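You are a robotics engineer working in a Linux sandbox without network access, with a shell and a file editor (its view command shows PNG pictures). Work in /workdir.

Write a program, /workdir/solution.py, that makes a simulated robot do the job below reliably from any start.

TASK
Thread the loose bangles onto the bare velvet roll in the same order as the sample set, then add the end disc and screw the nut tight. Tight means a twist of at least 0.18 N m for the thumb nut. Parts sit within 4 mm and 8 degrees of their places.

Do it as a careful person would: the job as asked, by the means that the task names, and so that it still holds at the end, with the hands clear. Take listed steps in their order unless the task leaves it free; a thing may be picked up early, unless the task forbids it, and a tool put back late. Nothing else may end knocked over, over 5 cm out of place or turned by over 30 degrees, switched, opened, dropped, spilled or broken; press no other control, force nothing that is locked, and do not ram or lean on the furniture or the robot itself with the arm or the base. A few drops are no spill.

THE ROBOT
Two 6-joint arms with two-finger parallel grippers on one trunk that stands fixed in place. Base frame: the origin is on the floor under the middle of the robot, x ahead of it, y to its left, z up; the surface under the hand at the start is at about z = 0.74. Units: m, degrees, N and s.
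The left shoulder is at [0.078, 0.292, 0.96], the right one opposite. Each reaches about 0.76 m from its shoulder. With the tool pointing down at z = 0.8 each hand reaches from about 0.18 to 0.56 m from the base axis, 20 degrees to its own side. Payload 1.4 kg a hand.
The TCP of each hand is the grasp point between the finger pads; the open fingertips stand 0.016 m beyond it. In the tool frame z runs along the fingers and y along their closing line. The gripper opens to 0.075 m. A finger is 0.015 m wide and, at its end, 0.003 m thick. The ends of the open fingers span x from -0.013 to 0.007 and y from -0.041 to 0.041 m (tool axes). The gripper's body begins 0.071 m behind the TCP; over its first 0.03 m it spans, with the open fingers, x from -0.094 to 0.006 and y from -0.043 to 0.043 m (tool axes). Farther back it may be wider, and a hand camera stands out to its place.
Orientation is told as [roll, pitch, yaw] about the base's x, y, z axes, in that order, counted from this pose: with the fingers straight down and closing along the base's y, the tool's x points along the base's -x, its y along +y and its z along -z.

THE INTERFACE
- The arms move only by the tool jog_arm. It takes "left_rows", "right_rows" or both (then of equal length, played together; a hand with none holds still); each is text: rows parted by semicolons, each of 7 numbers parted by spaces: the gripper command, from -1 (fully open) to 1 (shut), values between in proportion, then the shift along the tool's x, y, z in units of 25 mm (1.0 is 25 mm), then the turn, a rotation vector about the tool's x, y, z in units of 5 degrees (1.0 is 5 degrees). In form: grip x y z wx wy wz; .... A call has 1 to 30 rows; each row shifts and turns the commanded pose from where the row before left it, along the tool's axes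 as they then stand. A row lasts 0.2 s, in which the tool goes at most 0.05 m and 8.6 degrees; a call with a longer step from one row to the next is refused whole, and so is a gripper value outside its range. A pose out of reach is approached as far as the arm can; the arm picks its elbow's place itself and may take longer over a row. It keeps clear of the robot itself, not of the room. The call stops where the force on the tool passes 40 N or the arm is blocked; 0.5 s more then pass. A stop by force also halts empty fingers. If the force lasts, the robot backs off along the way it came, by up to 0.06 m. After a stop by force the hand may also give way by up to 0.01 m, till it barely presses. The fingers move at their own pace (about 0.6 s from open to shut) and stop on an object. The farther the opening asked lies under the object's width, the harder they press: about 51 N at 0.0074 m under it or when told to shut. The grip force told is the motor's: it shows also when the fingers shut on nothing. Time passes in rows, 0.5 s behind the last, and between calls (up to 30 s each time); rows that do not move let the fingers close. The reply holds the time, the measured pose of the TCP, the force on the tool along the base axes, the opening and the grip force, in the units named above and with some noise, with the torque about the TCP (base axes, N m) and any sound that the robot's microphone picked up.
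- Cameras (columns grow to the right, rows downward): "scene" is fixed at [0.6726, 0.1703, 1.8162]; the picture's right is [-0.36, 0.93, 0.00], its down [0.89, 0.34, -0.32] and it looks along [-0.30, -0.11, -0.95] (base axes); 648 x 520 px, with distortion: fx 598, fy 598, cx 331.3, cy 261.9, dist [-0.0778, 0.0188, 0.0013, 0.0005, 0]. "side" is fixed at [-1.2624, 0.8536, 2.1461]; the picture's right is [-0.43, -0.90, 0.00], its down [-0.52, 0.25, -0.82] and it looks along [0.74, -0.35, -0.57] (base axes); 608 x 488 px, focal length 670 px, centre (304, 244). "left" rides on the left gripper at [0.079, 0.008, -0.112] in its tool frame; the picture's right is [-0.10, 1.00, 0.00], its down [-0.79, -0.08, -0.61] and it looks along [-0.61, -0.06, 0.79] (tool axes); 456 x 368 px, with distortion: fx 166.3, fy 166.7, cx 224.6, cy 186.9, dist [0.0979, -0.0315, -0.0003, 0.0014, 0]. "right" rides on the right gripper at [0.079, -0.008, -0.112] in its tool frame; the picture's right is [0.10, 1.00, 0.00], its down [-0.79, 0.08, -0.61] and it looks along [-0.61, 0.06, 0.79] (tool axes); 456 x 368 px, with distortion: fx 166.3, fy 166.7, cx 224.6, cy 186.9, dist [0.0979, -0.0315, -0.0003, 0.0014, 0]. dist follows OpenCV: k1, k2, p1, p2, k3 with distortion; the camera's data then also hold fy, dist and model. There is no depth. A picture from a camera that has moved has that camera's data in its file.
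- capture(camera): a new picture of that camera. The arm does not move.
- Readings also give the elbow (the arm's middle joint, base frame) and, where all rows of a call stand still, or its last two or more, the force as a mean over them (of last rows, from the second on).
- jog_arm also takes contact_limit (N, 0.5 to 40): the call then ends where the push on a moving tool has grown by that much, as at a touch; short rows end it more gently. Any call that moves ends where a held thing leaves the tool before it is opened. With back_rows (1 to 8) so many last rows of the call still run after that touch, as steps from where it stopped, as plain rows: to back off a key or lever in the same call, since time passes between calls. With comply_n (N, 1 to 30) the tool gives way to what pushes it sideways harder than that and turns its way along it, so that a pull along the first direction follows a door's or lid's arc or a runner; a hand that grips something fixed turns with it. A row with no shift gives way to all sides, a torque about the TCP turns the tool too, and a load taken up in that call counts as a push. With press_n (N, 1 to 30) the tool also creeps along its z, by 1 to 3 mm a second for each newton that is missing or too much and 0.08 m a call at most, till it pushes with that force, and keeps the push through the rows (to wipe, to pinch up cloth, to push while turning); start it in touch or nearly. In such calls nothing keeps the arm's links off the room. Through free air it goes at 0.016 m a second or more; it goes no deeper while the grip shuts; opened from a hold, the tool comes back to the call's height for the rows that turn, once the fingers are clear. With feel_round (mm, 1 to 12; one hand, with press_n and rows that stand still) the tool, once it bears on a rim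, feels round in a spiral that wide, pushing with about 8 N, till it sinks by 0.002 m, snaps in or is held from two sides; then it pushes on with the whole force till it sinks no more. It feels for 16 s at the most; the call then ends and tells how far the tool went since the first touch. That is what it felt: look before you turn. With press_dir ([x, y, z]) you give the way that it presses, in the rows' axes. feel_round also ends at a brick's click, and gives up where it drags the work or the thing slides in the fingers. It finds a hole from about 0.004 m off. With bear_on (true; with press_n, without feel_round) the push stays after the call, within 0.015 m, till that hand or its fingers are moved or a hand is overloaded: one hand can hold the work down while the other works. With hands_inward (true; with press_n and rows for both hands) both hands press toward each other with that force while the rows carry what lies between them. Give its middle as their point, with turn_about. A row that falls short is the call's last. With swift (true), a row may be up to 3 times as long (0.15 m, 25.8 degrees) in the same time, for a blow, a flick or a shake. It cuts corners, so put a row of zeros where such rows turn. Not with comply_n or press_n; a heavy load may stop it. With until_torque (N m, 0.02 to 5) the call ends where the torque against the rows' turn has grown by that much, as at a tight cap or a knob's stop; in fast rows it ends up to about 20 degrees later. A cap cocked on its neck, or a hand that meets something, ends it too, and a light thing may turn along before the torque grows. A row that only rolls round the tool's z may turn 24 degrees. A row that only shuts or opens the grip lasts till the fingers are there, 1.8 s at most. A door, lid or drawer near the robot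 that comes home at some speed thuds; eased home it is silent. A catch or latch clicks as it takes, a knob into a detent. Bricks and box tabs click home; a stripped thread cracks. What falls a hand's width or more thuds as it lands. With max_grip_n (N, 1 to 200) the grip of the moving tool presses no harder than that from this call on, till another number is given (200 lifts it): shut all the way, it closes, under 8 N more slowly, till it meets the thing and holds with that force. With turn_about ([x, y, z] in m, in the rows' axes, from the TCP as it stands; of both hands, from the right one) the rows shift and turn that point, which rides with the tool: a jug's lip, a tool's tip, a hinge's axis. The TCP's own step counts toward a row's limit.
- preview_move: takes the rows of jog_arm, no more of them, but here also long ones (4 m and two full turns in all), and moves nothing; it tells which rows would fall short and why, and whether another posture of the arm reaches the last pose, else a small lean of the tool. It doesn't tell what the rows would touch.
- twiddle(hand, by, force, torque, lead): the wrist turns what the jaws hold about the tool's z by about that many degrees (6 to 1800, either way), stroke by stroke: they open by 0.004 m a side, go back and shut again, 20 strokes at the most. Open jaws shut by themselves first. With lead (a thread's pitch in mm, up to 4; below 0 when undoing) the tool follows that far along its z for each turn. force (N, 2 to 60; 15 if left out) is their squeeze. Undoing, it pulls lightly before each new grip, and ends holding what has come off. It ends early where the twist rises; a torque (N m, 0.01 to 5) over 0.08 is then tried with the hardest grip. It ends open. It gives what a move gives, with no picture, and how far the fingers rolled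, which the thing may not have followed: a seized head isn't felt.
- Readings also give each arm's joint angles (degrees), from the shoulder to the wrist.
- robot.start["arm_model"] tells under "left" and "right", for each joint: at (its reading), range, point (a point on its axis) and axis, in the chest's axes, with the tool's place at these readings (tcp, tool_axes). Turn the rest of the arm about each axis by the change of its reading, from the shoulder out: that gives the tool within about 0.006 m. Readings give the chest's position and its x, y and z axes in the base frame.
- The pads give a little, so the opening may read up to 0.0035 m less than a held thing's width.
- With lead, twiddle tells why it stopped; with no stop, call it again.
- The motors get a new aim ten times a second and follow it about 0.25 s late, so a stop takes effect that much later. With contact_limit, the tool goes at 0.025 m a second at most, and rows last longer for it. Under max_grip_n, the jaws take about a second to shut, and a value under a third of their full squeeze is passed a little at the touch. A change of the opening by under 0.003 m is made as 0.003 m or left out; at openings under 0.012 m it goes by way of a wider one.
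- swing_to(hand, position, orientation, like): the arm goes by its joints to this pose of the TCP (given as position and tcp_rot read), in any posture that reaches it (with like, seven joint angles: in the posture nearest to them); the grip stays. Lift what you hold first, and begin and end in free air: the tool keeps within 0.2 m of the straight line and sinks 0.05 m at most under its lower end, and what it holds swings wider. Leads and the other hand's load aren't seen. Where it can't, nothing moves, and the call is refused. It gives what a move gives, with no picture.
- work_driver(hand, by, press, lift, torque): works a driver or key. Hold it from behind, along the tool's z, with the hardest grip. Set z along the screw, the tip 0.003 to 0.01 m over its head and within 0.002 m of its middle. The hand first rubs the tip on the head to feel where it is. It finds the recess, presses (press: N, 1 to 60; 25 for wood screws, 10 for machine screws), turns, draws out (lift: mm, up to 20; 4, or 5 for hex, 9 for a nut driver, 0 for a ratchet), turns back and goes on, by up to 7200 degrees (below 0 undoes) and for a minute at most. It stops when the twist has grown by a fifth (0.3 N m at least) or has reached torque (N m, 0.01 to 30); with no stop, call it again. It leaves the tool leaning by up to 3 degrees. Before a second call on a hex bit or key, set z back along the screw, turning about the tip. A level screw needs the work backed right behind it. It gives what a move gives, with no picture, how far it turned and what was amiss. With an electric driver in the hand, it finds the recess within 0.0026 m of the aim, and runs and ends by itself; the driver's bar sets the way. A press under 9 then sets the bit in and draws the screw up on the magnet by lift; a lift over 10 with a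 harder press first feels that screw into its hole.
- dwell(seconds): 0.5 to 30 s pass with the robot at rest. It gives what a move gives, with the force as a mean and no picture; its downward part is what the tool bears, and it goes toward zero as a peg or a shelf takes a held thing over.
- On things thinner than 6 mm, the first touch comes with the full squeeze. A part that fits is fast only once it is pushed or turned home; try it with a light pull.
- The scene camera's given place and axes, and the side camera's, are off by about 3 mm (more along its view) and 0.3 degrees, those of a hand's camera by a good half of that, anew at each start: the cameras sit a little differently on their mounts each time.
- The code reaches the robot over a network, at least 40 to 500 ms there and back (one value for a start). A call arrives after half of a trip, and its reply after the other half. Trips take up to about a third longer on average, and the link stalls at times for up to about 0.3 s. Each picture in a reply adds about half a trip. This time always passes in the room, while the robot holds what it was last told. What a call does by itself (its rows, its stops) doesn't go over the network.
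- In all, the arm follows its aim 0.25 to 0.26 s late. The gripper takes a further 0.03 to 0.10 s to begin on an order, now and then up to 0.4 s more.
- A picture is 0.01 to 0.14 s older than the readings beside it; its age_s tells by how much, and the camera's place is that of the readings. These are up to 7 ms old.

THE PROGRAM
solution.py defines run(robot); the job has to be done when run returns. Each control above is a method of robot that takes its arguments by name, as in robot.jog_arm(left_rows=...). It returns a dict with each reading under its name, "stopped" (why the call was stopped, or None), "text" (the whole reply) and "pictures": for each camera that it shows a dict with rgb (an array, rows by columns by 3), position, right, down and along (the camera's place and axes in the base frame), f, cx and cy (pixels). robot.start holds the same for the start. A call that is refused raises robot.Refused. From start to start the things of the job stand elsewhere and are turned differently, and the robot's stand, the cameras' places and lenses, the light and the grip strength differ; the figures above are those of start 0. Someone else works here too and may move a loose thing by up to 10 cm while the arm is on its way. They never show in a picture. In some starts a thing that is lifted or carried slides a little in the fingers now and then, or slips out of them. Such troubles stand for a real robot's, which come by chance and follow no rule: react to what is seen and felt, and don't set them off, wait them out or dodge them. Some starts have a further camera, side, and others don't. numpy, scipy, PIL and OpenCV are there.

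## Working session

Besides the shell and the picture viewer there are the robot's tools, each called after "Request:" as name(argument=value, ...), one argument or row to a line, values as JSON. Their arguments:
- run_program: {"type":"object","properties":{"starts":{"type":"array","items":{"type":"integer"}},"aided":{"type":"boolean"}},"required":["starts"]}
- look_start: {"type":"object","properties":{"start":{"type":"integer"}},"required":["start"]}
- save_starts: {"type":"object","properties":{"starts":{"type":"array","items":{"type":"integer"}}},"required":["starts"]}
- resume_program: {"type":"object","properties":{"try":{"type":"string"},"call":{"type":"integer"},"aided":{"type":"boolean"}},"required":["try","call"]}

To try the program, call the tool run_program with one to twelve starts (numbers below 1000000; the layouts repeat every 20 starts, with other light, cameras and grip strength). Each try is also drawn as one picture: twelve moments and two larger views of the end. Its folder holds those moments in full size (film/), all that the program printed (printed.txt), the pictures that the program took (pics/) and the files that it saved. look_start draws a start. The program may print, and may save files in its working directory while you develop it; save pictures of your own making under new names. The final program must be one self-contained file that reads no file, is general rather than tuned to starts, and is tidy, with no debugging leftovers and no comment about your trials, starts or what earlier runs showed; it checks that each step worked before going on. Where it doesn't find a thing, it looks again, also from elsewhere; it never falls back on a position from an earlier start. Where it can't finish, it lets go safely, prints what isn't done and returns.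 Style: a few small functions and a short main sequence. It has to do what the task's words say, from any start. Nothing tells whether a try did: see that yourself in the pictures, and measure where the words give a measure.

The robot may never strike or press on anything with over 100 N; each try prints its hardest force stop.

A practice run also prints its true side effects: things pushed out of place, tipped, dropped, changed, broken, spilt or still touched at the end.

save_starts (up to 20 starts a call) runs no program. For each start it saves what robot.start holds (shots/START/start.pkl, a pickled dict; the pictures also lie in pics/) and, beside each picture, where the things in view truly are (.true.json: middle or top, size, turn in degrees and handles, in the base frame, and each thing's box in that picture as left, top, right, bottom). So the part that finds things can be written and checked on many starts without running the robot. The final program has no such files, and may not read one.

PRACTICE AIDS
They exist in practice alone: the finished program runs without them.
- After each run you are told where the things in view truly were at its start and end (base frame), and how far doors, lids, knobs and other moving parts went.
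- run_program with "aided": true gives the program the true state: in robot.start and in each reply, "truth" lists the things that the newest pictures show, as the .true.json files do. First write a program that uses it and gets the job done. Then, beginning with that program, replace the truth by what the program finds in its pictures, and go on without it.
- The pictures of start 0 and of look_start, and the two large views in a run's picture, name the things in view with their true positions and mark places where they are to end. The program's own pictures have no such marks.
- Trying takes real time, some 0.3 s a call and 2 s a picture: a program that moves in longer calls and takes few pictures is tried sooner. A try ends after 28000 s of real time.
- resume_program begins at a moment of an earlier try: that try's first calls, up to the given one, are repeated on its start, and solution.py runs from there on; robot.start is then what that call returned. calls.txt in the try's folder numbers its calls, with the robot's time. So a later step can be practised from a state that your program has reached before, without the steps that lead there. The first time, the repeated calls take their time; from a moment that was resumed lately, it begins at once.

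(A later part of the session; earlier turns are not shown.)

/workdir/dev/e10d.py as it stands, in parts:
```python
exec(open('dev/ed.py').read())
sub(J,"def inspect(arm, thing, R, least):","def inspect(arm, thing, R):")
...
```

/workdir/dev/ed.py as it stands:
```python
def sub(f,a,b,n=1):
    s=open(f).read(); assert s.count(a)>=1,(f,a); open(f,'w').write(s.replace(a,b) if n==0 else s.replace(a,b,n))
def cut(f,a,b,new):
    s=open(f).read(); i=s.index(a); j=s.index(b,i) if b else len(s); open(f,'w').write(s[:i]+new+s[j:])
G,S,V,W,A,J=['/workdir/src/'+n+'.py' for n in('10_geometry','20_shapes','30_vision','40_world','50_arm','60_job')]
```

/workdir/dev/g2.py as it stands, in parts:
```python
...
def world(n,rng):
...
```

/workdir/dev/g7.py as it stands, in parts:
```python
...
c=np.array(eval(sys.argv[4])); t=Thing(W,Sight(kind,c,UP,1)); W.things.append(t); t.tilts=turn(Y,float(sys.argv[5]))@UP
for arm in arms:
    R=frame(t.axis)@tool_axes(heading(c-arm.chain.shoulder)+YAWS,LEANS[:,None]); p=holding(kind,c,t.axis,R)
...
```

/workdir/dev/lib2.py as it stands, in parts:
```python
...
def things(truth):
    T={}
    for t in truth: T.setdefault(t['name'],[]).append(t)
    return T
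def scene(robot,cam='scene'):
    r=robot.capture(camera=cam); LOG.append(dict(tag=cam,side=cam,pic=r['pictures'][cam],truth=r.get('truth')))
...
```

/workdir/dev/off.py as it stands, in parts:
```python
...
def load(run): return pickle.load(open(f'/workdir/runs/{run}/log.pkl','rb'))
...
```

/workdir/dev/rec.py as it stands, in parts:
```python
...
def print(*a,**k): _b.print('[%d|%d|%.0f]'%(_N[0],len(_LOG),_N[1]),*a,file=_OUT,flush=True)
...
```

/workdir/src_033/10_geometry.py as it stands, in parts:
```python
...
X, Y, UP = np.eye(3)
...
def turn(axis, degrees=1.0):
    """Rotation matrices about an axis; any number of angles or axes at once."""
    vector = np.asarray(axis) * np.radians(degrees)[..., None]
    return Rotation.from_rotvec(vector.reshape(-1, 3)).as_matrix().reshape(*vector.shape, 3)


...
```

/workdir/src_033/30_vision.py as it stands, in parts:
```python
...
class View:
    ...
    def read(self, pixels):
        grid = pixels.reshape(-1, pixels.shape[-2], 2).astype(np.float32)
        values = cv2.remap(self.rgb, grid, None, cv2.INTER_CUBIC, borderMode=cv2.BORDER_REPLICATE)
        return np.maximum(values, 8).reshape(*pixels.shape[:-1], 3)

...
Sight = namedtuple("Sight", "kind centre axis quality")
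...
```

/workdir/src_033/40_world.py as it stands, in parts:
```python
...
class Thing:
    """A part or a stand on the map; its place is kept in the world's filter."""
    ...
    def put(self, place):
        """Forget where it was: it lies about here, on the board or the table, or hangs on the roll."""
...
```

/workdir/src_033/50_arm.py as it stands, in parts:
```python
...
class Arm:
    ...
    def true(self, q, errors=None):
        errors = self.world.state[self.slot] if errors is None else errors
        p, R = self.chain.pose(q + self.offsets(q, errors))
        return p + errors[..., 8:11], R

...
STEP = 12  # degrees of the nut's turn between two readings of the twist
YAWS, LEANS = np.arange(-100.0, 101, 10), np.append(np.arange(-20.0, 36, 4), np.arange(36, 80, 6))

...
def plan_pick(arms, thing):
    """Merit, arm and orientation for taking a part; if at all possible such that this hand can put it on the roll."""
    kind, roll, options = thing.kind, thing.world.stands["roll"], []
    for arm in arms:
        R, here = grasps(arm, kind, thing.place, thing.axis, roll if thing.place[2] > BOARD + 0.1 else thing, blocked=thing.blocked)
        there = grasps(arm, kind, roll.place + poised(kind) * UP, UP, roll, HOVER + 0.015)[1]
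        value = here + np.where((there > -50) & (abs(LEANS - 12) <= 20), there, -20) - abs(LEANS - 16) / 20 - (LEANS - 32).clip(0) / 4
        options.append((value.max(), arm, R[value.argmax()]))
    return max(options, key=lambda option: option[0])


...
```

```bash
cd /workdir && sed -i 's/^for arm in arms:$/LEANS=np.arange(-60.,8,4)\nfor arm in arms:/' dev/g7.py && python3 dev/g7.py 033_start817 121 blue "[.2,.015,.757]" -19 | cut -c1-125 | grep -v "^\[" | awk 'NR<=13 || (NR>=19 && NR<=31)'; python3 - <<'E'
import json,glob
for n in (0,17,37):
  for f in glob.glob(f'/workdir/shots/{n}/pics/*scene.true.json'):
    j=json.load(open(f)); j=j if isinstance(j,list) else j['things']
    print(n,[(t['centre'],t['size'],t['yaw']) for t in j if 'board' in t['name']],[(t['name'][:5],t['centre'],t['tilt']) for t in j if t['tilt']>2])
E
```

```text
left yaws -164 -154 -144 -134 -124 -114 -104  -94  -84  -74  -64  -54  -44  -34  -24  -14   -4    6   16   26   36
 -60       c-86    j    j    j    j    j    j    j    j    j    j    j    j    j    j    j c-18    3    3    0 c  0
 -56       c-69 c-68    j    j    j    j    j    j    j    j    j    j    j    j    j c-43 c-18    3    3    0 c  0
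 -52       c-52 c-52 c-52    j    j    j    j    j    j    j    j    j    j    j c-33 c-38 c-18    3    3    0 c  1
 -48       c-52 c-52 c-52    j    j    j    j    j    j    j    j    j    j    j c-25 c-32 c-15    2    3    0 c  1
 -44       c-52 c-52 c-52 c-52    j    j    j    j    j    j    j    j    j    2 c-17 c-24 c-11    3    3    0 c  1
 -40       c-52 c-52 c-52 c-52 c-52 c-52    j    j    j    j    j    j c -2    2 c -7 c-14 c -5    3   -6   -8 c  1
 -36       c-52 c-52 c-52 c-52 c-52 c-47 c-47 c-47 c-35 c-23 c-23 c-16 c -5   -7   -8 c -4   -8   -5   -6   -8 c  1
 -32       c-52 c-52 c-52 c-51 c-47 c-47 c-47 c-45 c-35 c-25 c-23 c-19 c -8  -25  -26  -26  -25  -24  -25  -26 c -1
 -28       c-52 c-50 c-47 c-47 c-47 c-47 c-41 c-35 c-35 c-28 c-23 c-22 c-12 c -1  -28  -27  -26  -26  -27  -28 c -5
 -24       c-47 c-47 c-47 c-44 c-40 c-35 c-35 c-35 c-35 c-31 c-23 c-23 c-15 c -5  -28  -27  -27  -27  -27 c  1 c -9
 -20       c-36 c-36 c-35 c-35 c-35 c-35 c-35 c-35 c-35 c-34 c-23 c-23 c-19 c -9 c  1  -27  -27  -27  -27 c -3 c-13
 -16       c-35 c-35 c-35 c-35 c-35 c-35 c-35 c-35 c-35 c-33 c-26 c-23 c-22 c-13 c -3  -27  -28  -28 c  1 c -8 c-17
right yaws  -34  -24  -14   -4    6   16   26   36   46   56   66   76   86   96  106  116  126  136  146  156  166
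 -60       c-31 c-21 c -7    1    3    j    j    j    j    j    j    j    j    j    j    j    j    j    j    j c-83
 -56       c-24 c-13 c -2    1    3    j    j    j    j    j    j    j    j    j    j    j    j    j    j    j c-66
 -52       c-16 c -5   -2    1    4    j    j    j    j    j    j    j    j    j    j    j    j    j    j c-52 c-52
 -48       c -7   -0   -0    1    4    3    j    j    j    j    j    j    j    j    j    j    j    j c-52 c-52 c-52
 -44          2    1    1    2    3    3   -0    j    j    j    j    j    j    j    j    j    j c-52 c-52 c-52 c-52
 -40         -7   -8   -8    3    3    3    1    j    j    j    j    j    j    j    j    j    j c-52 c-52 c-52 c-52
 -36        -26   -8   -7   -6   -5   -6   -7   -9    j    j    j    j    j    j    j    j c-52 c-52 c-52 c-52 c-52
 -32        -28  -27  -25  -24  -24  -25  -26 c  1 c -9 c-20    j    j    j    j c-47 c-47 c-47 c-51 c-52 c-52 c-52
 -28       c  0  -28  -27  -26  -26  -27  -27 c -2 c-13 c-23 c-23 c-26 c-35 c-35 c-41 c-47 c-47 c-47 c-47 c-50 c-52
 -24       c -4  -28  -26  -26  -26  -26  -28 c -6 c-16 c-23 c-23 c-29 c-35 c-35 c-35 c-35 c-40 c-44 c-47 c-47 c-46
 -20       c -8 c  2  -27  -27  -27  -27 c -1 c-10 c-20 c-23 c-23 c-31 c-35 c-35 c-35 c-35 c-35 c-35 c-35 c-35 c-35
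 -16       c-12 c -3  -27  -27  -27  -27 c -5 c-14 c-23 c-23 c-24 c-32 c-35 c-35 c-35 c-35 c-35 c-35 c-35 c-35 c-35
0 [([0.345, 0.025, 0.745], [0.7, 0.3, 0.011], -90.0)] [('pearl', [0.352, -0.334, 0.753], 15), ('broad', [0.498, 0.164, 0.762], 20)]
17 [([0.35, -0.081, 0.745], [0.7, 0.3, 0.011], -90.0)] [('pearl', [0.365, -0.45, 0.751], 12), ('blue ', [0.199, 0.018, 0.756], 20), ('green', [0.255, 0.296, 0.75], 10)]
37 [([0.35, -0.081, 0.745], [0.7, 0.3, 0.011], -90.0)] [('pearl', [0.365, -0.45, 0.751], 12), ('blue ', [0.199, 0.018, 0.756], 20), ('green', [0.255, 0.296, 0.75], 10)]
```

```bash
cd /workdir && python3 - <<'E'
exec(open('dev/ed.py').read())
sub(A,"np.append(np.arange(-20.0, 36, 4), np.arange(36, 80, 6))","np.r_[-50:-20:6, -20:36:4, 36:80:6]")
sub(A,"- (LEANS - 32).clip(0) / 4","- (abs(LEANS - 6) - 26).clip(0) / 4")
E
cat > dev/g8.py <<'E'
from g2 import *
def dbg(*a): pass
rng=np.random.default_rng(int(sys.argv[1])); W,arms,b=world(0,rng); W.things.clear()
W.stands['roll'].put(np.array([.40,-.08,.75])); W.stands['sample'].put(np.array([.48,-.3,.75]))
for tilt,way in((0,0),(20,180),(20,0),(20,90),(20,-90)):
    print('tilt',tilt,'toward',way)
    for x in(.19,.2,.21,.23,.26,.55,.6,.64,.67,.7):
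        s=''
        for y in(0,.05,.1,.16,.22,.29,.36,.43,.5,.56):
            c=np.array([x,y,.756]); t=Thing(W,Sight('blue',c,UP,1)); t.tilts=turn(UP,way)@turn(Y,tilt)@UP; W.things[:]=[t]
            v,arm,R=plan_pick(arms,t); s+=' %4.0f%s%-3.0f'%(v,arm.side[0],np.degrees(np.arcsin(-R[:,0]@t.axis)))
            W.state=W.state[:-3]; W.cover=W.cover[:-3,:-3]
        print(x,s.rstrip())
E
time python3 dev/g8.py 0
```

```text
tilt 0 toward 0
0.19   -23r-38  -23l-38  -23l-38  -23l-38  -23l-38  -23l-38  -23l-38  -22l-38    8l24    10l24
0.2   -17r-20  -17l-20  -17l-20  -17l-20  -17l-20  -17l-20  -17l-20  -17l-20    8l24    10l24
0.21     6r-8     7r-8     7r-8   -17l-16  -17l-16  -17l-20  -17l-16  -17l-16    9l24    10l24
0.23     8r-8     8r-8     8r12     7r8      7r28   -16l-12  -16l-12    7l24    10l24    10l24
0.26    10r16    10r16    10r16    10r16    10r20     9l24     9l24    10l24    10l24    10l24
0.55    10l24    10l24    10l24    10l24    10l24    10l24    10l24    10l24    10l24    10l24
0.6     9l32     9l32    10l24    10l24    10l24    10l24    10l24    10l24    10l28     9l32
0.64   -19l42   -17l36     9l32     9l32    10l28    10l28    10l28     9l32     9l32   -19l42
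0.67   -23l48   -19l42   -19l42   -17l36     9l32     9l32     9l32   -17l36   -19l42   -22l48
0.7   -99l24   -99l24   -22l48   -19l42   -19l42   -19l42   -19l42   -19l42   -22l48   -99r16
tilt 20 toward 180
0.19   -34r-44  -34r-44  -34r-44  -34l-44  -34l-44  -34l-44  -34l-44  -33l-44  -17l-12    9l24
0.2   -24r-44  -24l-44  -24l-44  -24l-44  -24l-44  -24l-44  -24l-44  -24l-44  -17l-12    9l24
0.21   -22r-38  -22l-32  -22l-38  -22l-38  -22l-38  -22l-38  -22l-38  -22l-38    7l24     9l24
0.23   -18r-20  -18r-20  -19l-20  -19l-20  -19l-20  -19l-20  -19l-20  -18l-20    8l24     9l24
0.26     8r16     8r16     8r16     8r16     8r16     7r32     6l24     7l24     9l24     9l24
0.55     9l24    10r16     9r24     9l24     9l24     9l24     9l24     9l24     9l24     9l24
0.6     9l24     9l24     9l24     9l24     9l24     9l24     9l24     9l24     9l24     9l24
0.64     9l24     9l24     9l24     9l24     9l24     9l24     9l24     9l24     9l24     9l24
0.67     8l32     9l24     9l24     9l24     9l24     9l24     9l24     9l24     9l24     9l28
0.7  -100l24     7l32     8l28     9l24     9l24     9l24     9l24     9l24     8l28   -20l36
tilt 20 toward 0
0.19     6r28     7r28     7r28     6r28   -17l-16  -18l-16  -18l-16  -17l-16    9l24     9l24
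0.2     8r8      8r0      8r-0     8r12     6r32   -16l-4   -16l-0   -11l24     9l24     9l24
0.21     9r8      9r8      9r8      9r12     7r24     6l24     7l24     8l24     9l24     9l24
0.23    10r16    10r16    10r16    10r16     9r28     8l24     9l24     9l24     9l24     9l24
0.26    10r16    10r16    10r16     9r20     9l24     9l24     9l24     9l24    10l24     9l24
0.55   -19l42   -17l36     9l32     9l32    10l28    10l28    10l28     9l32     9l32   -19l42
0.6   -23l54   -21l48   -19l42   -19l42   -18l36   -17l36   -18l36   -19l42   -20l42   -21l48
0.64   -24l60   -23l54   -22l54   -21l48   -21l48   -21l48   -21l48   -21l48   -22l54   -24l60
0.67   -28l66   -27l66   -24l60   -23l54   -22l54   -22l54   -22l54   -23l54   -24l60   -27l66
0.7  -100l24  -100l24   -27l66   -27l66   -24l60   -24l60   -24l60   -27l66   -28l66  -100l24
tilt 20 toward 90
0.19   -22r42   -24l-38  -24l-38  -24l-38  -24l-38  -24l-38  -24l-38  -20l-16    9l24    10l24
0.2   -18l-20  -18l-20  -18l-20  -18l-20  -18l-20  -18l-20  -18l-20  -18l-16    9l24    10l24
0.21     5r-4   -18l-16  -18l-16  -17l-20  -17l-20  -17l-16  -18l-16  -17l-8    10l24    10l24
0.23     8r12     8r12     8r12   -17l-8   -17l-8   -17l-8   -17l-4     7l24    10l24    10l24
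0.26    10r16    10r16    10r16     9r28     9l24     9l24     9l24     9l24     9l24    10l24
0.55     9l24     9l24     9l24     9l24     9l24     9l24     9l24     9l24     9l24     9l32
0.6     9l28     9l24     9l24     9l24     9l24     9l24     9l24     9l28     9l32   -19l42
0.64     8l32     9l32     9l28     9l28     9l28     9l28     9l32   -18l36   -19l42   -21l48
0.67   -20l42   -18l36     8l32     9l32     9l32     8l32   -18l36   -19l42   -21l48   -23l54
0.7  -100l24   -22l42   -20l42   -20l42   -20l42   -19l42   -20l42   -21l48   -24l54   -27l60
tilt 20 toward -90
0.19   -23l42   -24r-38  -24l-38  -24l-38  -24l-38  -24l-38  -24l-38  -23l-38  -17l-4     9l24
0.2   -18r-20  -18r-20  -18r-20  -18r-20  -18l-20  -18l-20  -18l-20  -18l-20  -17l0      9l24
0.21    -3r-8    -4r-8    -4r-8   -17l-12  -17l-16  -17l-16  -17l-20  -17l-16  -16l-4     9l24
0.23     8r16     7r12     7r8      8r20     8r20     7r28   -17l-4   -17l-4     8l24     9l24
0.26    10r16    10r16    10r16    10r16    10r16    10r20     9l24     9l24     9l24     9l24
0.55    10r16     9r20     9l24     9l24     9l24     9l24     9l24     9l24     9l24     9l24
0.6     9r24     7r32     9l32     9l28     9l24     9l24     9l24     9l24     9l24     9l24
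0.64     8r32   -21l48   -19l42   -18l36     9l32     9l28     9l28     9l28     9l28     9l32
0.67   -21r42   -23l54   -21l48   -19l42   -18l36     8l32     9l32     9l32   -18l36   -18l36
0.7  -100l24   -27l60   -24l54   -21l48   -20l42   -19l42   -19l42   -20l42   -20l42   -23l48
real	6m37.000s
user	6m24.259s
sys	0m12.854s
```

```bash
cd /workdir && f() { awk -F'[][|]' -v a=$2 -v b=$3 '$3>=a && $3<=b' runs/033_start$1/out.txt | grep -v "RENEW\|LEFT" | cut -c1-190; echo; }; f 818 179 187; f 826 31 39; f 824 94 110; f 814 141 152
```

```text
[589|179|1252] check gold q0.64 gain +0.36 caught z146 tilt 1 q0.74 [(147, 0), (27, 0)]
[589|179|1252] ===== disc
[595|180|1273] inspect left disc [0.382 0.472 0.744] tilt 0 disc q0.74 d (+0.0 +0.0 -0.1) tilt 0 T(-13.6 +1.8 -1.0) tilt 0 m1(-0.6 -0.0 -1.2)
[598|181|1283] track left disc [0.382 0.472 0.744] tilt 0 disc q0.79 d (-0.6 -0.3 +0.2) tilt 1 T(-13.6 +1.8 -1.0) tilt 0 m1(+2.3 -0.1 -2.2)
[600|182|1285] track left disc [0.382 0.472 0.744] tilt 0 disc q0.82 d (-0.5 -0.0 +0.1) tilt 1 T(-13.9 +1.7 -0.9) tilt 0 m1(+0.5 +0.6 -0.8)
[603|183|1290] track left disc [0.382 0.472 0.744] tilt 0 disc q0.80 d (-0.4 -0.0 -1.0) tilt 0 T(-14.1 +1.7 -0.9) tilt 0 
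[603|183|1290] grip miss (+0.3 +0.5 +5.1)
[603|183|1290] the hand does not get to the disc part; trying again
[610|184|1306] inspect left disc [0.382 0.473 0.744] tilt 0 disc q0.66 d (-0.0 +0.3 +0.2) tilt 0 T(-13.9 +2.7 -1.2) tilt 0 
[613|185|1316] track left disc [0.382 0.473 0.744] tilt 0 disc q0.69 d (+0.1 +0.2 +0.1) tilt 1 T(-13.9 +2.7 -1.2) tilt 0 m1(+1.3 -0.7 -0.1)
[615|186|1319] track left disc [0.382 0.473 0.744] tilt 0 disc q0.74 d (-0.0 +0.0 +0.1) tilt 1 T(-13.8 +2.8 -1.2) tilt 0 m1(-0.3 -0.1 -0.0)
[618|187|1323] track left disc [0.382 0.473 0.744] tilt 0 disc q0.75 d (-0.4 +0.3 +0.3) tilt 1 T(-13.8 +2.8 -1.1) tilt 0 
[618|187|1323] grip miss (-0.5 -0.6 -0.5)

[103|31|246] check gold q0.78 gain +0.44 caught z149 tilt 43 q0.22 [(27, 0)]
[103|31|246] ===== teal
[109|32|267] inspect left teal [0.357 0.369 0.745] tilt 0 teal q0.73 d (+1.4 +0.5 +0.2) tilt 0 T(-8.0 +1.0 -0.7) tilt 0 
[112|33|275] track left teal [0.357 0.369 0.745] tilt 0 teal q0.74 d (-0.7 -0.9 +1.2) tilt 2 T(-8.0 +1.0 -0.7) tilt 0 m1(+2.0 -1.7 -3.7)
[115|34|280] track left teal [0.357 0.368 0.746] tilt 0 teal q0.74 d (-0.3 -0.3 +0.5) tilt 2 T(-8.2 +0.4 -0.0) tilt 0 m2(+0.8 +0.1 -0.3)
[118|35|284] track left teal [0.357 0.368 0.746] tilt 0 teal q0.74 d (-0.0 +0.2 -1.0) tilt 2 T(-8.3 +0.2 +0.2) tilt 0 
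[118|35|284] grip miss (+1.2 +0.7 +8.8)
[118|35|284] the hand does not get to the teal part; trying again
[126|36|306] inspect right teal [ 0.236 -0.314  0.757] tilt 0 teal q0.81 d (+1.0 -0.3 -0.3) tilt 0 T(-7.7 +0.9 +0.4) tilt 0 
[129|37|314] track right teal [ 0.236 -0.314  0.757] tilt 0 teal q0.81 d (+0.3 -0.9 +0.7) tilt 1 T(-7.7 +0.9 +0.4) tilt 0 m1(+3.1 -0.2 -3.8)
[131|38|317] track right teal [ 0.236 -0.315  0.758] tilt 0 teal q0.82 d (+0.1 -0.3 +0.3) tilt 1 T(-7.6 +0.2 +0.9) tilt 0 m1(+1.0 +0.7 -1.1)
[134|39|321] track right teal [ 0.236 -0.315  0.758] tilt 0 teal q0.81 d (+0.1 +0.1 +0.2) tilt 1 T(-7.6 -0.0 +1.1) tilt 0 
[134|39|321] grip miss (+0.4 -0.5 -0.1)

[320|94|671]   low (+0.4 -0.2 +6.8) TRUE(+0.0 +0.0 +8.0) 2/0 own-2.3 q0.79/0.63/0.44 q0.70 in(+2.8 +1.4 +6.7) L17.9/0 g56.6 m2(-0.2 -0.1 +0.2)
[321|95|671] sunk ruby 0.0 TRUE(+0.0 +0.0 +169.0) 2/0 g56.6
[324|96|675] check ruby q0.71 gain +0.18 caught z155 tilt 43 q0.26 [(87, 0)]
[324|96|675] ===== green
[330|97|694] inspect left green [0.189 0.046 0.76 ] tilt 0 green q0.45 d (+0.3 -0.0 +1.5) tilt 0 T(-13.6 -0.8 +4.2) tilt 0 
[335|98|708] track left green [0.189 0.046 0.76 ] tilt 0 green q0.00 d (+0.0 +0.0 +0.0) tilt 0 T(-13.6 -0.8 +4.2) tilt 0 m1(+2.2 -1.2 -2.0)
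[335|98|708] the green part is not where it was; trying again
[341|99|722] inspect left green [0.19  0.046 0.759] tilt 0 green q0.45 d (+0.5 +0.1 -0.5) tilt 0 T(-12.9 -1.0 +3.1) tilt 0 
[344|100|728] track left green [0.19  0.046 0.759] tilt 0 green q0.39 d (-0.7 -0.6 -0.5) tilt 0 T(-12.9 -1.0 +3.1) tilt 0 m1(+0.8 +0.7 -0.2)
[346|101|730] track left green [0.19  0.046 0.759] tilt 0 green q0.00 d (+0.0 +0.0 +0.0) tilt 0 T(-13.4 -1.5 +2.8) tilt 0 m1(+0.0 +0.7 -1.2)
[346|101|730] the green part is not where it was; trying again
[353|102|745] inspect left green [0.189 0.047 0.76 ] tilt 0 green q0.77 d (-0.2 +0.3 +1.0) tilt 0 T(-13.5 +0.5 +4.2) tilt 0 
[356|103|752] track left green [0.189 0.047 0.76 ] tilt 0 green q0.72 d (-0.9 -0.5 +1.5) tilt 0 T(-13.5 +0.5 +4.2) tilt 0 m1(+0.5 -1.0 +1.7)
[358|104|755] track left green [0.189 0.047 0.761] tilt 0 green q0.72 d (-0.2 -0.1 +0.4) tilt 1 T(-14.2 +0.0 +5.0) tilt 0 m1(-0.1 +0.4 +0.6)
[361|105|759] track left green [0.189 0.047 0.761] tilt 0 green q0.72 d (+0.1 -0.1 +1.0) tilt 1 T(-14.4 -0.1 +5.2) tilt 0 
[361|105|759] grip miss (-0.4 +0.4 -1.5)
[367|106|765] held green q0.79 in(+0.0 +1.6 +11.1) L-20.9/-0 g57.0 T(-12.7 -0.3 +6.6) tilt 3
[367|106|765] set down green left [0.241 0.055 0.765] -4.0
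[379|107|793] inspect left green [0.245 0.053 0.757] tilt 0 green q0.71 d (+0.6 -0.2 +0.7) tilt 0 T(-12.2 -0.0 +1.2) tilt 0 m3(+2.8 +1.0 +1.0)
[382|108|801] track left green [0.245 0.053 0.757] tilt 0 green q0.67 d (-0.8 -1.5 -0.5) tilt 1 T(-12.2 -0.0 +1.2) tilt 0 m1(-0.9 +0.3 -1.0)
[384|109|803] track left green [0.244 0.052 0.757] tilt 0 green q0.66 d (-0.1 +0.1 +0.4) tilt 1 T(-12.8 -0.8 +1.1) tilt 0 m1(+0.7 -0.0 +0.1)
[387|110|807] track left green [0.244 0.052 0.757] tilt 0 green q0.69 d (+0.3 +0.5 +0.2) tilt 1 T(-12.9 -0.7 +1.3) tilt 0 
[387|110|807] grip miss (-0.1 +0.1 +0.4)

[507|141|1110] check blue q0.72 gain +0.39 caught z147 tilt 51 q0.28 [(115, 0), (59, 0)]
[507|141|1110] ===== pearl
[513|142|1130] inspect right pearl [ 0.443 -0.399  0.756] tilt 0 pearl q0.65 d (+0.1 -0.4 -1.0) tilt 0 T(-13.5 +1.0 -0.1) tilt 0 
[516|143|1136] track right pearl [ 0.443 -0.399  0.756] tilt 0 pearl q0.68 d (-0.1 +0.1 -0.8) tilt 1 T(-13.5 +1.0 -0.1) tilt 0 m1(+2.3 -0.3 -0.4)
[519|144|1141] track right pearl [ 0.443 -0.399  0.755] tilt 0 pearl q0.63 d (+0.0 -0.3 -0.5) tilt 1 T(-13.6 +1.2 -0.7) tilt 0 m2(+1.0 +0.3 -0.2)
[522|145|1145] track right pearl [ 0.443 -0.399  0.755] tilt 0 pearl q0.46 d (+0.4 -0.3 -0.4) tilt 3 T(-13.6 +1.1 -0.9) tilt 0 
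[522|145|1145] grip miss (+0.3 +0.0 -0.7)
[527|146|1151] held pearl q0.50 in(+11.3 +0.5 +26.0) L29.4/-2 g57.2 T(-16.8 +9.3 +14.7) tilt 0
[527|146|1151] the pearl part is not in the fingers; trying again
[534|147|1168] inspect right pearl [ 0.441 -0.401  0.753] tilt 0 pearl q0.63 d (-1.3 -1.4 +1.3) tilt 0 T(-12.9 -0.6 -2.7) tilt 0 
[537|148|1178] track right pearl [ 0.441 -0.401  0.753] tilt 0 pearl q0.65 d (-0.9 -1.5 +1.5) tilt 1 T(-12.9 -0.6 -2.7) tilt 0 m1(-0.2 +0.4 -0.2)
[539|149|1180] track right pearl [ 0.441 -0.401  0.754] tilt 0 pearl q0.61 d (-0.7 -0.8 +0.8) tilt 2 T(-13.2 -1.0 -2.4) tilt 0 m1(+1.0 -0.6 +0.8)
[542|150|1184] track right pearl [ 0.441 -0.401  0.754] tilt 0 pearl q0.62 d (+0.3 +0.0 -0.4) tilt 1 T(-13.4 -1.2 -2.2) tilt 0 
[542|150|1184] grip miss (-0.4 -0.6 -0.3)
[548|151|1191] held pearl q0.52 in(-0.4 -0.4 +13.1) L20.2/-2 g57.4 T(-11.9 -0.4 -2.4) tilt 1
[552|151|1203] watch 19.48 34.525 -105.475 0.207
```

```bash
cd /workdir && f() { awk -F'[][|]' -v a=$2 -v b=$3 '$3>=a && $3<=b' runs/033_start$1/out.txt | grep -v "RENEW\|LEFT\|  low" | cut -c1-190; echo; }; f 819 146 192; f 825 66 80;  f 825 131 160
```

```text
[505|148|1188] sunk pearl 0.0 TRUE(+0.0 +0.0 +160.0) 3/0 g58.0
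[508|149|1194] check pearl q0.71 gain +0.51 caught z142 tilt 31 q0.42 [(126, 0), (48, 0)]
[508|149|1194] ===== teal
[514|150|1217] inspect right teal [ 0.202 -0.283  0.757] tilt 0 teal q0.72 d (-0.9 -0.2 +2.0) tilt 0 T(-5.9 +0.8 +3.7) tilt 13 
[517|151|1228] track right teal [ 0.202 -0.283  0.757] tilt 0 teal q0.75 d (+0.7 -0.6 -1.8) tilt 5 T(-5.9 +0.8 +3.7) tilt 13 m1(+3.3 -0.6 -4.8)
[519|152|1232] track right teal [ 0.203 -0.284  0.756] tilt 0 teal q0.68 d (-0.2 -0.4 +0.6) tilt 2 T(-5.4 +0.3 +2.9) tilt 13 m1(-0.7 +0.2 -0.0)
[522|153|1236] track right teal [ 0.202 -0.284  0.756] tilt 0 teal q0.68 d (-0.1 +0.1 -0.3) tilt 2 T(-4.5 -0.0 +3.1) tilt 13 
[522|153|1236] grip miss (-1.1 +0.2 +2.6)
[528|154|1245] held teal q0.59 in(-6.1 -1.5 +29.3) L-25.1/-5 g56.6 T(-4.4 -0.7 +24.9) tilt 12
[528|154|1245] set down teal right [0.318 0.005 0.768] -4.0
[544|155|1303] inspect left teal [0.318 0.005 0.755] tilt 0 none T(-78.2 -97.7 -34.0) tilt 0 m3(+0.6 +0.4 +1.1)
[551|156|1333] inspect right teal [0.318 0.005 0.755] tilt 0 none T(-78.2 -97.7 -34.0) tilt 0 
[558|157|1367] inspect left teal [0.318 0.005 0.755] tilt 0 none T(-78.2 -97.7 -34.0) tilt 0 
[609|173|1492] map disc(0.44,0.37) gold(0.20,-0.15) nut(0.22,-0.15) nut(0.27,0.07) nut(0.42,0.07) teal(0.20,-0.28)
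[613|174|1535] inspect right teal [ 0.198 -0.282  0.756] tilt 0 teal q0.74 d (-0.3 -0.2 +0.7) tilt 0 T(-5.0 +0.9 +2.8) tilt 12 
[616|175|1544] track right teal [ 0.198 -0.282  0.756] tilt 0 teal q0.67 d (+0.2 -0.8 +1.0) tilt 3 T(-5.0 +0.9 +2.8) tilt 12 m1(-1.4 -1.0 -4.8)
[618|176|1547] track right teal [ 0.198 -0.283  0.756] tilt 0 teal q0.68 d (-0.1 +0.1 -0.4) tilt 3 T(-4.8 +0.3 +3.4) tilt 12 m1(+0.5 -0.3 -0.7)
[621|177|1552] track right teal [ 0.198 -0.283  0.756] tilt 0 teal q0.66 d (-0.2 +0.6 +0.2) tilt 2 T(-4.9 +0.4 +3.2) tilt 12 
[621|177|1552] grip miss (-0.3 -0.5 +0.1)
[626|178|1560] held teal q0.75 in(+3.1 +0.7 +14.1) L-23.2/-4 g58.5 T(-4.0 +0.7 +4.9) tilt 12
[626|178|1560] set down teal right [0.323 0.    0.767] -4.0
[642|179|1617] inspect left teal [ 0.339 -0.002  0.757] tilt 0 teal q0.75 d (+0.6 +0.6 +0.0) tilt 1 T(-3.4 +0.3 +0.4) tilt 0 m3(-1.6 +0.2 -2.3)
[645|180|1626] track left teal [ 0.339 -0.002  0.757] tilt 0 teal q0.73 d (-1.2 -1.3 +0.2) tilt 0 T(-3.4 +0.3 +0.4) tilt 0 m1(+1.6 +1.0 +1.3)
[650|181|1637] track left teal [ 0.338 -0.002  0.758] tilt 0 teal q0.77 d (-0.3 -0.2 -0.3) tilt 1 T(-4.3 -0.4 +0.8) tilt 0 m4(-0.8 -0.2 -1.6)
[653|182|1642] track left teal [ 0.337 -0.002  0.758] tilt 0 teal q0.75 d (+0.4 -0.2 -0.4) tilt 1 T(-4.5 -0.5 +0.6) tilt 0 
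[653|182|1642] grip miss (-0.0 -0.8 -0.1)
[658|183|1654] held teal q0.76 in(+1.2 +0.3 +10.4) L16.8/1 g58.0 T(-2.4 +1.0 +0.5) tilt 1
[661|183|1664] watch 19.492 -30.747 109.253 0.207
[684|192|1705] sunk teal 0.0 TRUE(+0.0 +0.0 +165.0) 2/0 g58.0

[222|66|526] held blue q0.43 in(+10.9 -0.0 +22.2) L22.2/0 g58.3 T(-1.3 +4.1 +24.7) tilt 0
[222|66|526] the blue part is not in the fingers; trying again
[231|67|559] inspect right blue [0.235 0.124 0.758] tilt 0 blue q0.75 d (-0.3 -0.5 +1.4) tilt 0 T(+4.8 -3.2 +1.5) tilt 0 
[237|68|580] track right blue [0.235 0.124 0.758] tilt 0 blue q0.78 d (+0.3 +0.6 +0.4) tilt 1 T(+4.8 -3.2 +1.5) tilt 0 m1(+1.9 +0.8 +0.7)
[239|69|583] track right blue [0.235 0.124 0.759] tilt 0 blue q0.78 d (+0.2 +0.1 +0.2) tilt 2 T(+5.1 -2.9 +1.8) tilt 0 m1(+1.1 +0.4 -0.4)
[242|70|588] track right blue [0.235 0.124 0.759] tilt 0 blue q0.78 d (-0.2 +0.2 +0.5) tilt 2 T(+5.3 -2.8 +1.9) tilt 0 
[242|70|588] grip miss (-0.1 -1.0 -1.6)
[247|71|594] held blue q0.73 in(+3.0 -3.3 +31.1) L-1.9/-1 g58.6 T(+1.9 -3.0 +11.4) tilt 0
[251|71|608] watch 18.599 139.745 -56.255 0.173
[256|72|620] held blue q0.28 in(-8.7 -6.7 +22.1) L12.2/-1 g58.6 T(+137.6 +63.4 +209.5) tilt 0
[256|72|620] the blue part is not in the fingers; trying again
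[264|73|646] check blue q0.66 gain -0.32 caught z149 tilt 39 q0.23 []
[266|74|649] check blue q0.67 gain -0.34 caught z147 tilt 51 q0.22 []
[268|75|651] check blue q0.64 gain -0.34 caught z148 tilt 47 q0.27 []
[275|76|676] inspect right blue [ 0.231 -0.094  0.758] tilt 0 blue q0.77 d (+0.5 +0.8 +0.6) tilt 0 T(+4.9 -2.1 +0.7) tilt 0 
[280|77|695] track right blue [ 0.231 -0.094  0.758] tilt 0 blue q0.69 d (+0.4 -0.1 +2.3) tilt 1 T(+4.9 -2.1 +0.7) tilt 0 m1(-0.7 -0.3 -4.5)
[282|78|698] track right blue [ 0.231 -0.094  0.759] tilt 0 blue q0.71 d (+0.0 +0.1 +0.5) tilt 1 T(+5.2 -1.9 +1.9) tilt 0 m1(+1.3 +0.1 -0.6)
[285|79|702] track right blue [ 0.231 -0.094  0.759] tilt 0 blue q0.68 d (-0.4 -0.2 +0.5) tilt 1 T(+5.3 -1.8 +2.1) tilt 0 
[285|79|702] grip miss (+0.7 +0.7 -1.1)
[291|80|710] held blue q0.77 in(+2.1 -0.4 +6.6) L2.0/-0 g57.3 T(+3.6 -2.4 +3.3) tilt 1
[295|80|723] watch 18.788 69.734 29.734 0.204

[461|136|1054] sunk green 0.0 TRUE(-2.0 -0.9 +161.0) 1/0 g58.0
[464|137|1059] check green q0.68 gain -0.49 caught z146 tilt 19 q0.67 [(147, 18), (70, 0)]
[464|137|1059] nudge 17.858 left 173.568 16.0 18.527
[471|138|1082] crest r23.6 z158.0 q0.62/0.68 (-1.3 -1.3 +145.6) dz-4 tilt 17/-119 T(-1.0 -2.0 +147.0) 18 
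[473|139|1085] crest r24.1 z158.3 q0.68/0.68 (-0.3 -1.4 +145.6) dz-1 tilt 18/-121 T(-1.0 -2.0 +147.0) 18 m1(-0.3 +0.7 +0.5)
[490|146|1108] spread +1,19.1,160T18 +1,20.4,158T17 +1,20.6,158T17 +1,21.3,157T16 +1,22.6,156T15 +2,23.2,156T13 +2,24.4,154 ([0.369, -0.037], 0)
[496|147|1120] check green q0.67 gain +0.52 caught z147 tilt 50 q0.24 [(104, 0), (70, 0)]
[496|147|1120] ===== blue
[501|148|1135] inspect left nut [0.38  0.438 0.764] tilt 0 none T(+148.7 +420.8 +3.0) tilt 0 m1(+0.6 -0.5 +0.7)
[506|149|1155] inspect left nut [0.235 0.014 0.762] tilt 0 nut q0.67 d (-0.0 -0.1 -0.1) tilt 0 T(+4.0 -2.5 +1.0) tilt 0 
[511|150|1175] inspect left nut [0.379 0.438 0.764] tilt 0 none T(+148.3 +421.0 +2.9) tilt 0 
[515|151|1193] inspect left nut [0.379 0.438 0.764] tilt 0 none T(+148.3 +420.8 +2.9) tilt 0 
```

```bash
cd /workdir && for s in 812 813 814 815 816 818 819 821 824 825 826; do echo $s; grep "stroke q" runs/033_start$s/out.txt | tail -4 | sed 's/^\[[^]]*\] stroke //' | cut -c1-170; done; cat runs/033_start812/printed.txt | tail -5; ls runs/033_start812
```

```text
812
q0.64 z0.934  -52 roll [0.467, 0.081]  122/0 tw  -3   4   4   5   2   8   2   3   6  -2 | off +0.7 -3.4 -3.0 max 4.6 f +1.4 -0.0 6 max 3.4 rise 0.05
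q0.65 z0.934  -52 roll [0.467, 0.081]  122/0 tw   6   7   4   7   6   5  14  30 | off +0.9 -3.1 -2.1 max 4.3 f +0.1 +0.7 6 max 3.3 rise 0.27
q0.64 z0.933  123 roll [0.468, 0.081]  121/0 tw   2   8  47 | off +0.8 -2.5 -1.3 max 3.2 f +0.0 +0.3 6 max 1.1 rise 0.42
q0.63 z0.933  118 roll [0.47, 0.081]  119/0
813
q0.61 z0.934   88 roll [0.422, -0.086]  -92/0 tw  -8   1   7   5   2   6   3   2   4   6 | off +2.9 -1.3 -1.9 max 4.7 f -0.4 -0.4 7 max 3.4 rise 0.03
q0.64 z0.933 -122 roll [0.422, -0.086]  -92/0 tw   3  10  12  15  35 | off +2.1 +0.4 -2.0 max 4.0 f -1.3 +0.3 7 max 2.9 rise 0.31
q0.63 z0.933 -144 roll [0.422, -0.086]  -93/0 tw   5  20  37 | off +1.2 +1.5 -2.5 max 3.4 f -0.9 +0.1 7 max 1.8 rise 0.30
q0.63 z0.933 -144 roll [0.422, -0.086]  -93/0
814
q0.68 z0.934   91 roll [0.423, -0.057] -136/0 tw  -1   4   3   4   5   6   5   4   3  18 | off +3.4 -0.8 -3.2 max 5.4 f +0.5 +0.5 7 max 3.9 rise 0.11
q0.70 z0.933 -117 roll [0.423, -0.057] -137/0 tw  -3  28  36 | off +2.0 -0.0 -4.4 max 3.4 f +0.1 -0.4 6 max 0.9 rise 0.34
q0.70 z0.933 -117 roll [0.425, -0.054] -142/0 tw   5  19  23 | off +1.7 -0.6 -3.0 max 2.4 f +0.5 +0.0 6 max 1.6 rise 0.21
q0.71 z0.933 -133 roll [0.425, -0.052] -144/0
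815
q0.62 z0.934  -91 roll [0.36, -0.081]   94/0 tw   4   5   4   2   7   4   7   9   9  10 | off +3.0 -0.3 -3.1 max 4.9 f +0.5 -0.1 8 max 3.3 rise 0.07
q0.64 z0.933   54 roll [0.36, -0.081]   94/0 tw   1  18  32 | off +1.3 -0.7 -3.6 max 2.6 f +1.3 +0.3 8 max 3.3 rise 0.28
q0.61 z0.933   34 roll [0.359, -0.081]   94/0 tw  -5  31  28 | off +1.7 -0.2 -3.2 max 2.5 f +1.0 -0.1 10 max 2.0 rise 0.24
q0.62 z0.933   19 roll [0.359, -0.078]   89/0
816
q0.69 z0.934   23 roll [0.492, -0.035] -156/0 tw   3  -2   5   3   8   8   1   2   1   1 | off -2.3 +3.7 -3.3 max 6.2 f -0.6 -0.5 5 max 2.3 rise 0.03
q0.72 z0.933  -86 roll [0.492, -0.035] -156/0 tw   1  -1   2   5   9  13  32 | off -2.9 +2.6 -3.8 max 6.1 f -0.6 -0.8 4 max 2.8 rise 0.29
q0.70 z0.933 -156 roll [0.491, -0.036] -159/0 tw   7  10  14  23  30 | off -5.9 -2.8 -4.5 max 11.3 f +0.1 -1.8 5 max 3.3 rise 0.25
q0.70 z0.933  170 roll [0.482, -0.041]  178/0
818
q0.68 z0.934  178 roll [0.431, 0.086]  -89/0 tw   2   2   3   1   4   3   3   4   4   3 | off -0.8 -1.7 -4.6 max 2.7 f +1.0 -0.3 6 max 3.5 rise 0.03
q0.68 z0.933  -46 roll [0.431, 0.086]  -89/0 tw   1   3   1   5  19  18  34 | off -0.8 -0.9 -2.2 max 2.4 f +0.6 -0.7 7 max 4.1 rise 0.29
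q0.67 z0.933 -102 roll [0.431, 0.086]  -91/0 tw  -2  28  37 | off +0.3 -2.1 -5.2 max 3.8 f +0.1 -0.4 7 max 1.6 rise 0.33
q0.66 z0.933 -113 roll [0.427, 0.089] -100/0
819
q0.62 z0.934  -15 roll [0.393, 0.098]  130/0 tw   2  -1   7   4   2   5   5   4   9   3 | off -0.3 -0.9 -2.3 max 1.5 f +1.2 +0.2 8 max 2.8 rise 0.04
q0.65 z0.933  136 roll [0.393, 0.098]  130/0 tw   3  14  31 | off -1.2 +0.1 -2.5 max 1.5 f +0.1 +0.9 7 max 1.8 rise 0.27
q0.64 z0.933  121 roll [0.393, 0.098]  129/0 tw  15  28   9  39 | off +1.7 +0.9 -4.0 max 3.7 f -0.2 +0.6 7 max 1.7 rise 0.34
q0.65 z0.933  110 roll [0.398, 0.097]  120/0
821
q0.67 z0.934 -170 roll [0.397, 0.065] -114/0 tw   4   3   8   0   5   6   0   5  12  12 | off +1.2 -3.5 -2.3 max 4.5 f +0.0 +0.7 7 max 2.8 rise 0.09
q0.68 z0.933  -20 roll [0.397, 0.065] -114/0 tw   6  24  27 | off +1.5 -3.4 -2.0 max 4.7 f +1.0 -0.0 7 max 2.5 rise 0.21
q0.67 z0.933  -25 roll [0.398, 0.065] -114/0 tw   8  34 | off +1.8 -2.7 -0.1 max 3.7 f +1.9 -0.1 10 max 2.9 rise 0.28
q0.68 z0.933  -28 roll [0.398, 0.065] -115/0
824
q0.64 z0.934  -38 roll [0.373, 0.077]  -91/0 tw   4   6   4   3   6   2   5   6   7   7 | off +2.4 -2.3 -1.2 max 4.5 f -0.2 -0.6 5 max 1.6 rise 0.05
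q0.63 z0.934  -38 roll [0.373, 0.077]  -91/0 tw  -2   3   3   4   5   1   8   9  18  29 | off +1.9 -1.6 -1.7 max 3.3 f +0.1 -0.8 5 max 2.5 rise 0.27
q0.66 z0.933  113 roll [0.372, 0.08]  -96/0 tw   2  12  31  29 | off +3.1 -1.0 -0.9 max 4.4 f +0.4 -0.8 5 max 2.0 rise 0.24
q0.67 z0.933  104 roll [0.368, 0.079] -104/0
825
q0.68 z0.934 -173 roll [0.368, -0.037]   46/0 tw   1   0   1   3   4   3   8   4   5  20 | off +3.2 +1.6 -1.8 max 4.4 f +0.4 -0.1 8 max 2.1 rise 0.18
q0.68 z0.933  -21 roll [0.368, -0.037]   46/0 tw   5  31 | off +1.2 +1.6 -2.4 max 2.2 f +0.4 +1.1 8 max 1.6 rise 0.29
q0.67 z0.933  -28 roll [0.368, -0.037]   46/0 tw   7  38 | off +1.7 +1.6 -3.3 max 2.4 f +0.2 -0.1 7 max 0.9 rise 0.36
q0.68 z0.933  -28 roll [0.367, -0.035]   44/0
826
q0.69 z0.934  109 roll [0.383, -0.064] -138/0 tw  -1  -2   8   4   3   8   5   7  10  16 | off +2.5 +0.5 -2.4 max 4.1 f +0.9 +0.9 8 max 4.0 rise 0.12
q0.67 z0.933 -101 roll [0.383, -0.064] -138/0 tw   3  13  22  41 | off +1.2 -4.3 -2.4 max 6.8 f +1.3 +0.1 9 max 2.5 rise 0.37
q0.59 z0.933 -119 roll [0.384, -0.07] -149/0 tw  -3  39 | off +1.0 +0.7 -1.9 max 1.5 f -1.9 +0.0 7 max 2.7 rise 0.32
q0.58 z0.933 -119 roll [0.385, -0.069] -150/0
calls.txt
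film
film.png
log.pkl
out.txt
pics
printed.txt
solution.py
```

```bash
cd /workdir && grep -h -B1 -A2 "not in the fingers\|has turned" runs/032_start80[279]/out.txt | grep -v "LEFT\|RENEW" | cut -c1-150; grep -h "TEXT" runs/03[23]_start*/out.txt | sed 's/^\[[^]]*\] //' | cut -c1-90 | sort | uniq -c | sort -rn | head
```

```text
[248|75|572] held green q0.31 in(+6.3 -0.4 +10.5) L-5.8/7 g58.7 T(-22.9 -1.3 +34.6) tilt 0
[248|75|572] the green part is not in the fingers; trying again
[249|75|574] set down green right [0.288 0.109 0.756] 16.591
[263|76|613] inspect right green [0.288 0.109 0.754] tilt 0 none T(+43.4 -165.7 -2.0) tilt 0 m3(+1.2 -0.3 +2.1)
--
[486|143|1088] held pearl q0.28 in(+3.4 -3.3 +20.8) L-13.2/-8 g58.0 T(-21.7 -3.1 +24.3) tilt 9
[486|143|1088] the pearl part is not in the fingers; trying again
[487|143|1090] set down pearl right [0.253 0.034 0.756] 16.39
[501|144|1124] inspect right pearl [0.253 0.034 0.754] tilt 0 none T(-136.4 +5.1 -45.0) tilt 0 m3(+0.5 +0.0 +0.7)
--
[209|64|473] held blue q0.26 in(+8.4 -1.9 +11.0) L40.1/-3 g58.5 T(-0.0 -8.4 +34.6) tilt 0
[209|64|473] the blue part is not in the fingers; trying again
[210|64|475] set down blue right [0.364 0.053 0.757] 17.052
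[223|65|512] inspect right blue [ 0.367 -0.249  0.759] tilt 0 blue q0.77 d (-0.2 -0.3 +0.6) tilt 1 T(-0.3 -4.6 +1.7) tilt 0 m3(+1.8 +0.1 +2.8)
--
[675|198|1423] held teal q0.34 in(+1.4 +0.3 +16.4) L39.3/1 g57.7 T(-1.0 -2.8 +31.4) tilt 0
[675|198|1423] the teal part is not in the fingers; trying again
[676|198|1424] set down teal right [ 0.408 -0.021  0.757] 16.775
[690|199|1458] inspect right teal [ 0.408 -0.021  0.755] tilt 0 none T(+100.6 +30.1 -2.0) tilt 0 m3(+1.4 +0.9 +1.9)
--
[579|184|1132] held nut q0.35 in(-7.9 -1.4 +13.3) L28.8/-0 g22.5 T(+108.2 +54.2 +200.0) tilt 1
[579|184|1132] the nut part is not in the fingers; trying again
[580|184|1133] set down nut right [ 0.307 -0.005  0.761] 28.666
[598|186|1173] cap nut q0.69/0.32 (+9.0 +2.3 +184.4) tilt 26 ([0.32, -0.078, 0.761], 0)
     25 TEXT heard: thud
      4 TEXT the right forearm leant on something, up to 5 N
      1 TEXT right hand out of reach, approached as far as the arm can: row 6 (row 6: the arm woul
      1 TEXT right hand out of reach, approached as far as the arm can: row 2 (row 2: the arm woul
      1 TEXT right hand out of reach, approached as far as the arm can: row 1 (row 1: the arm can'
      1 TEXT left hand out of reach, approached as far as the arm can: row 6 (row 6: the arm would
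      1 TEXT left hand out of reach, approached as far as the arm can: row 1 (row 1: the arm can't
```

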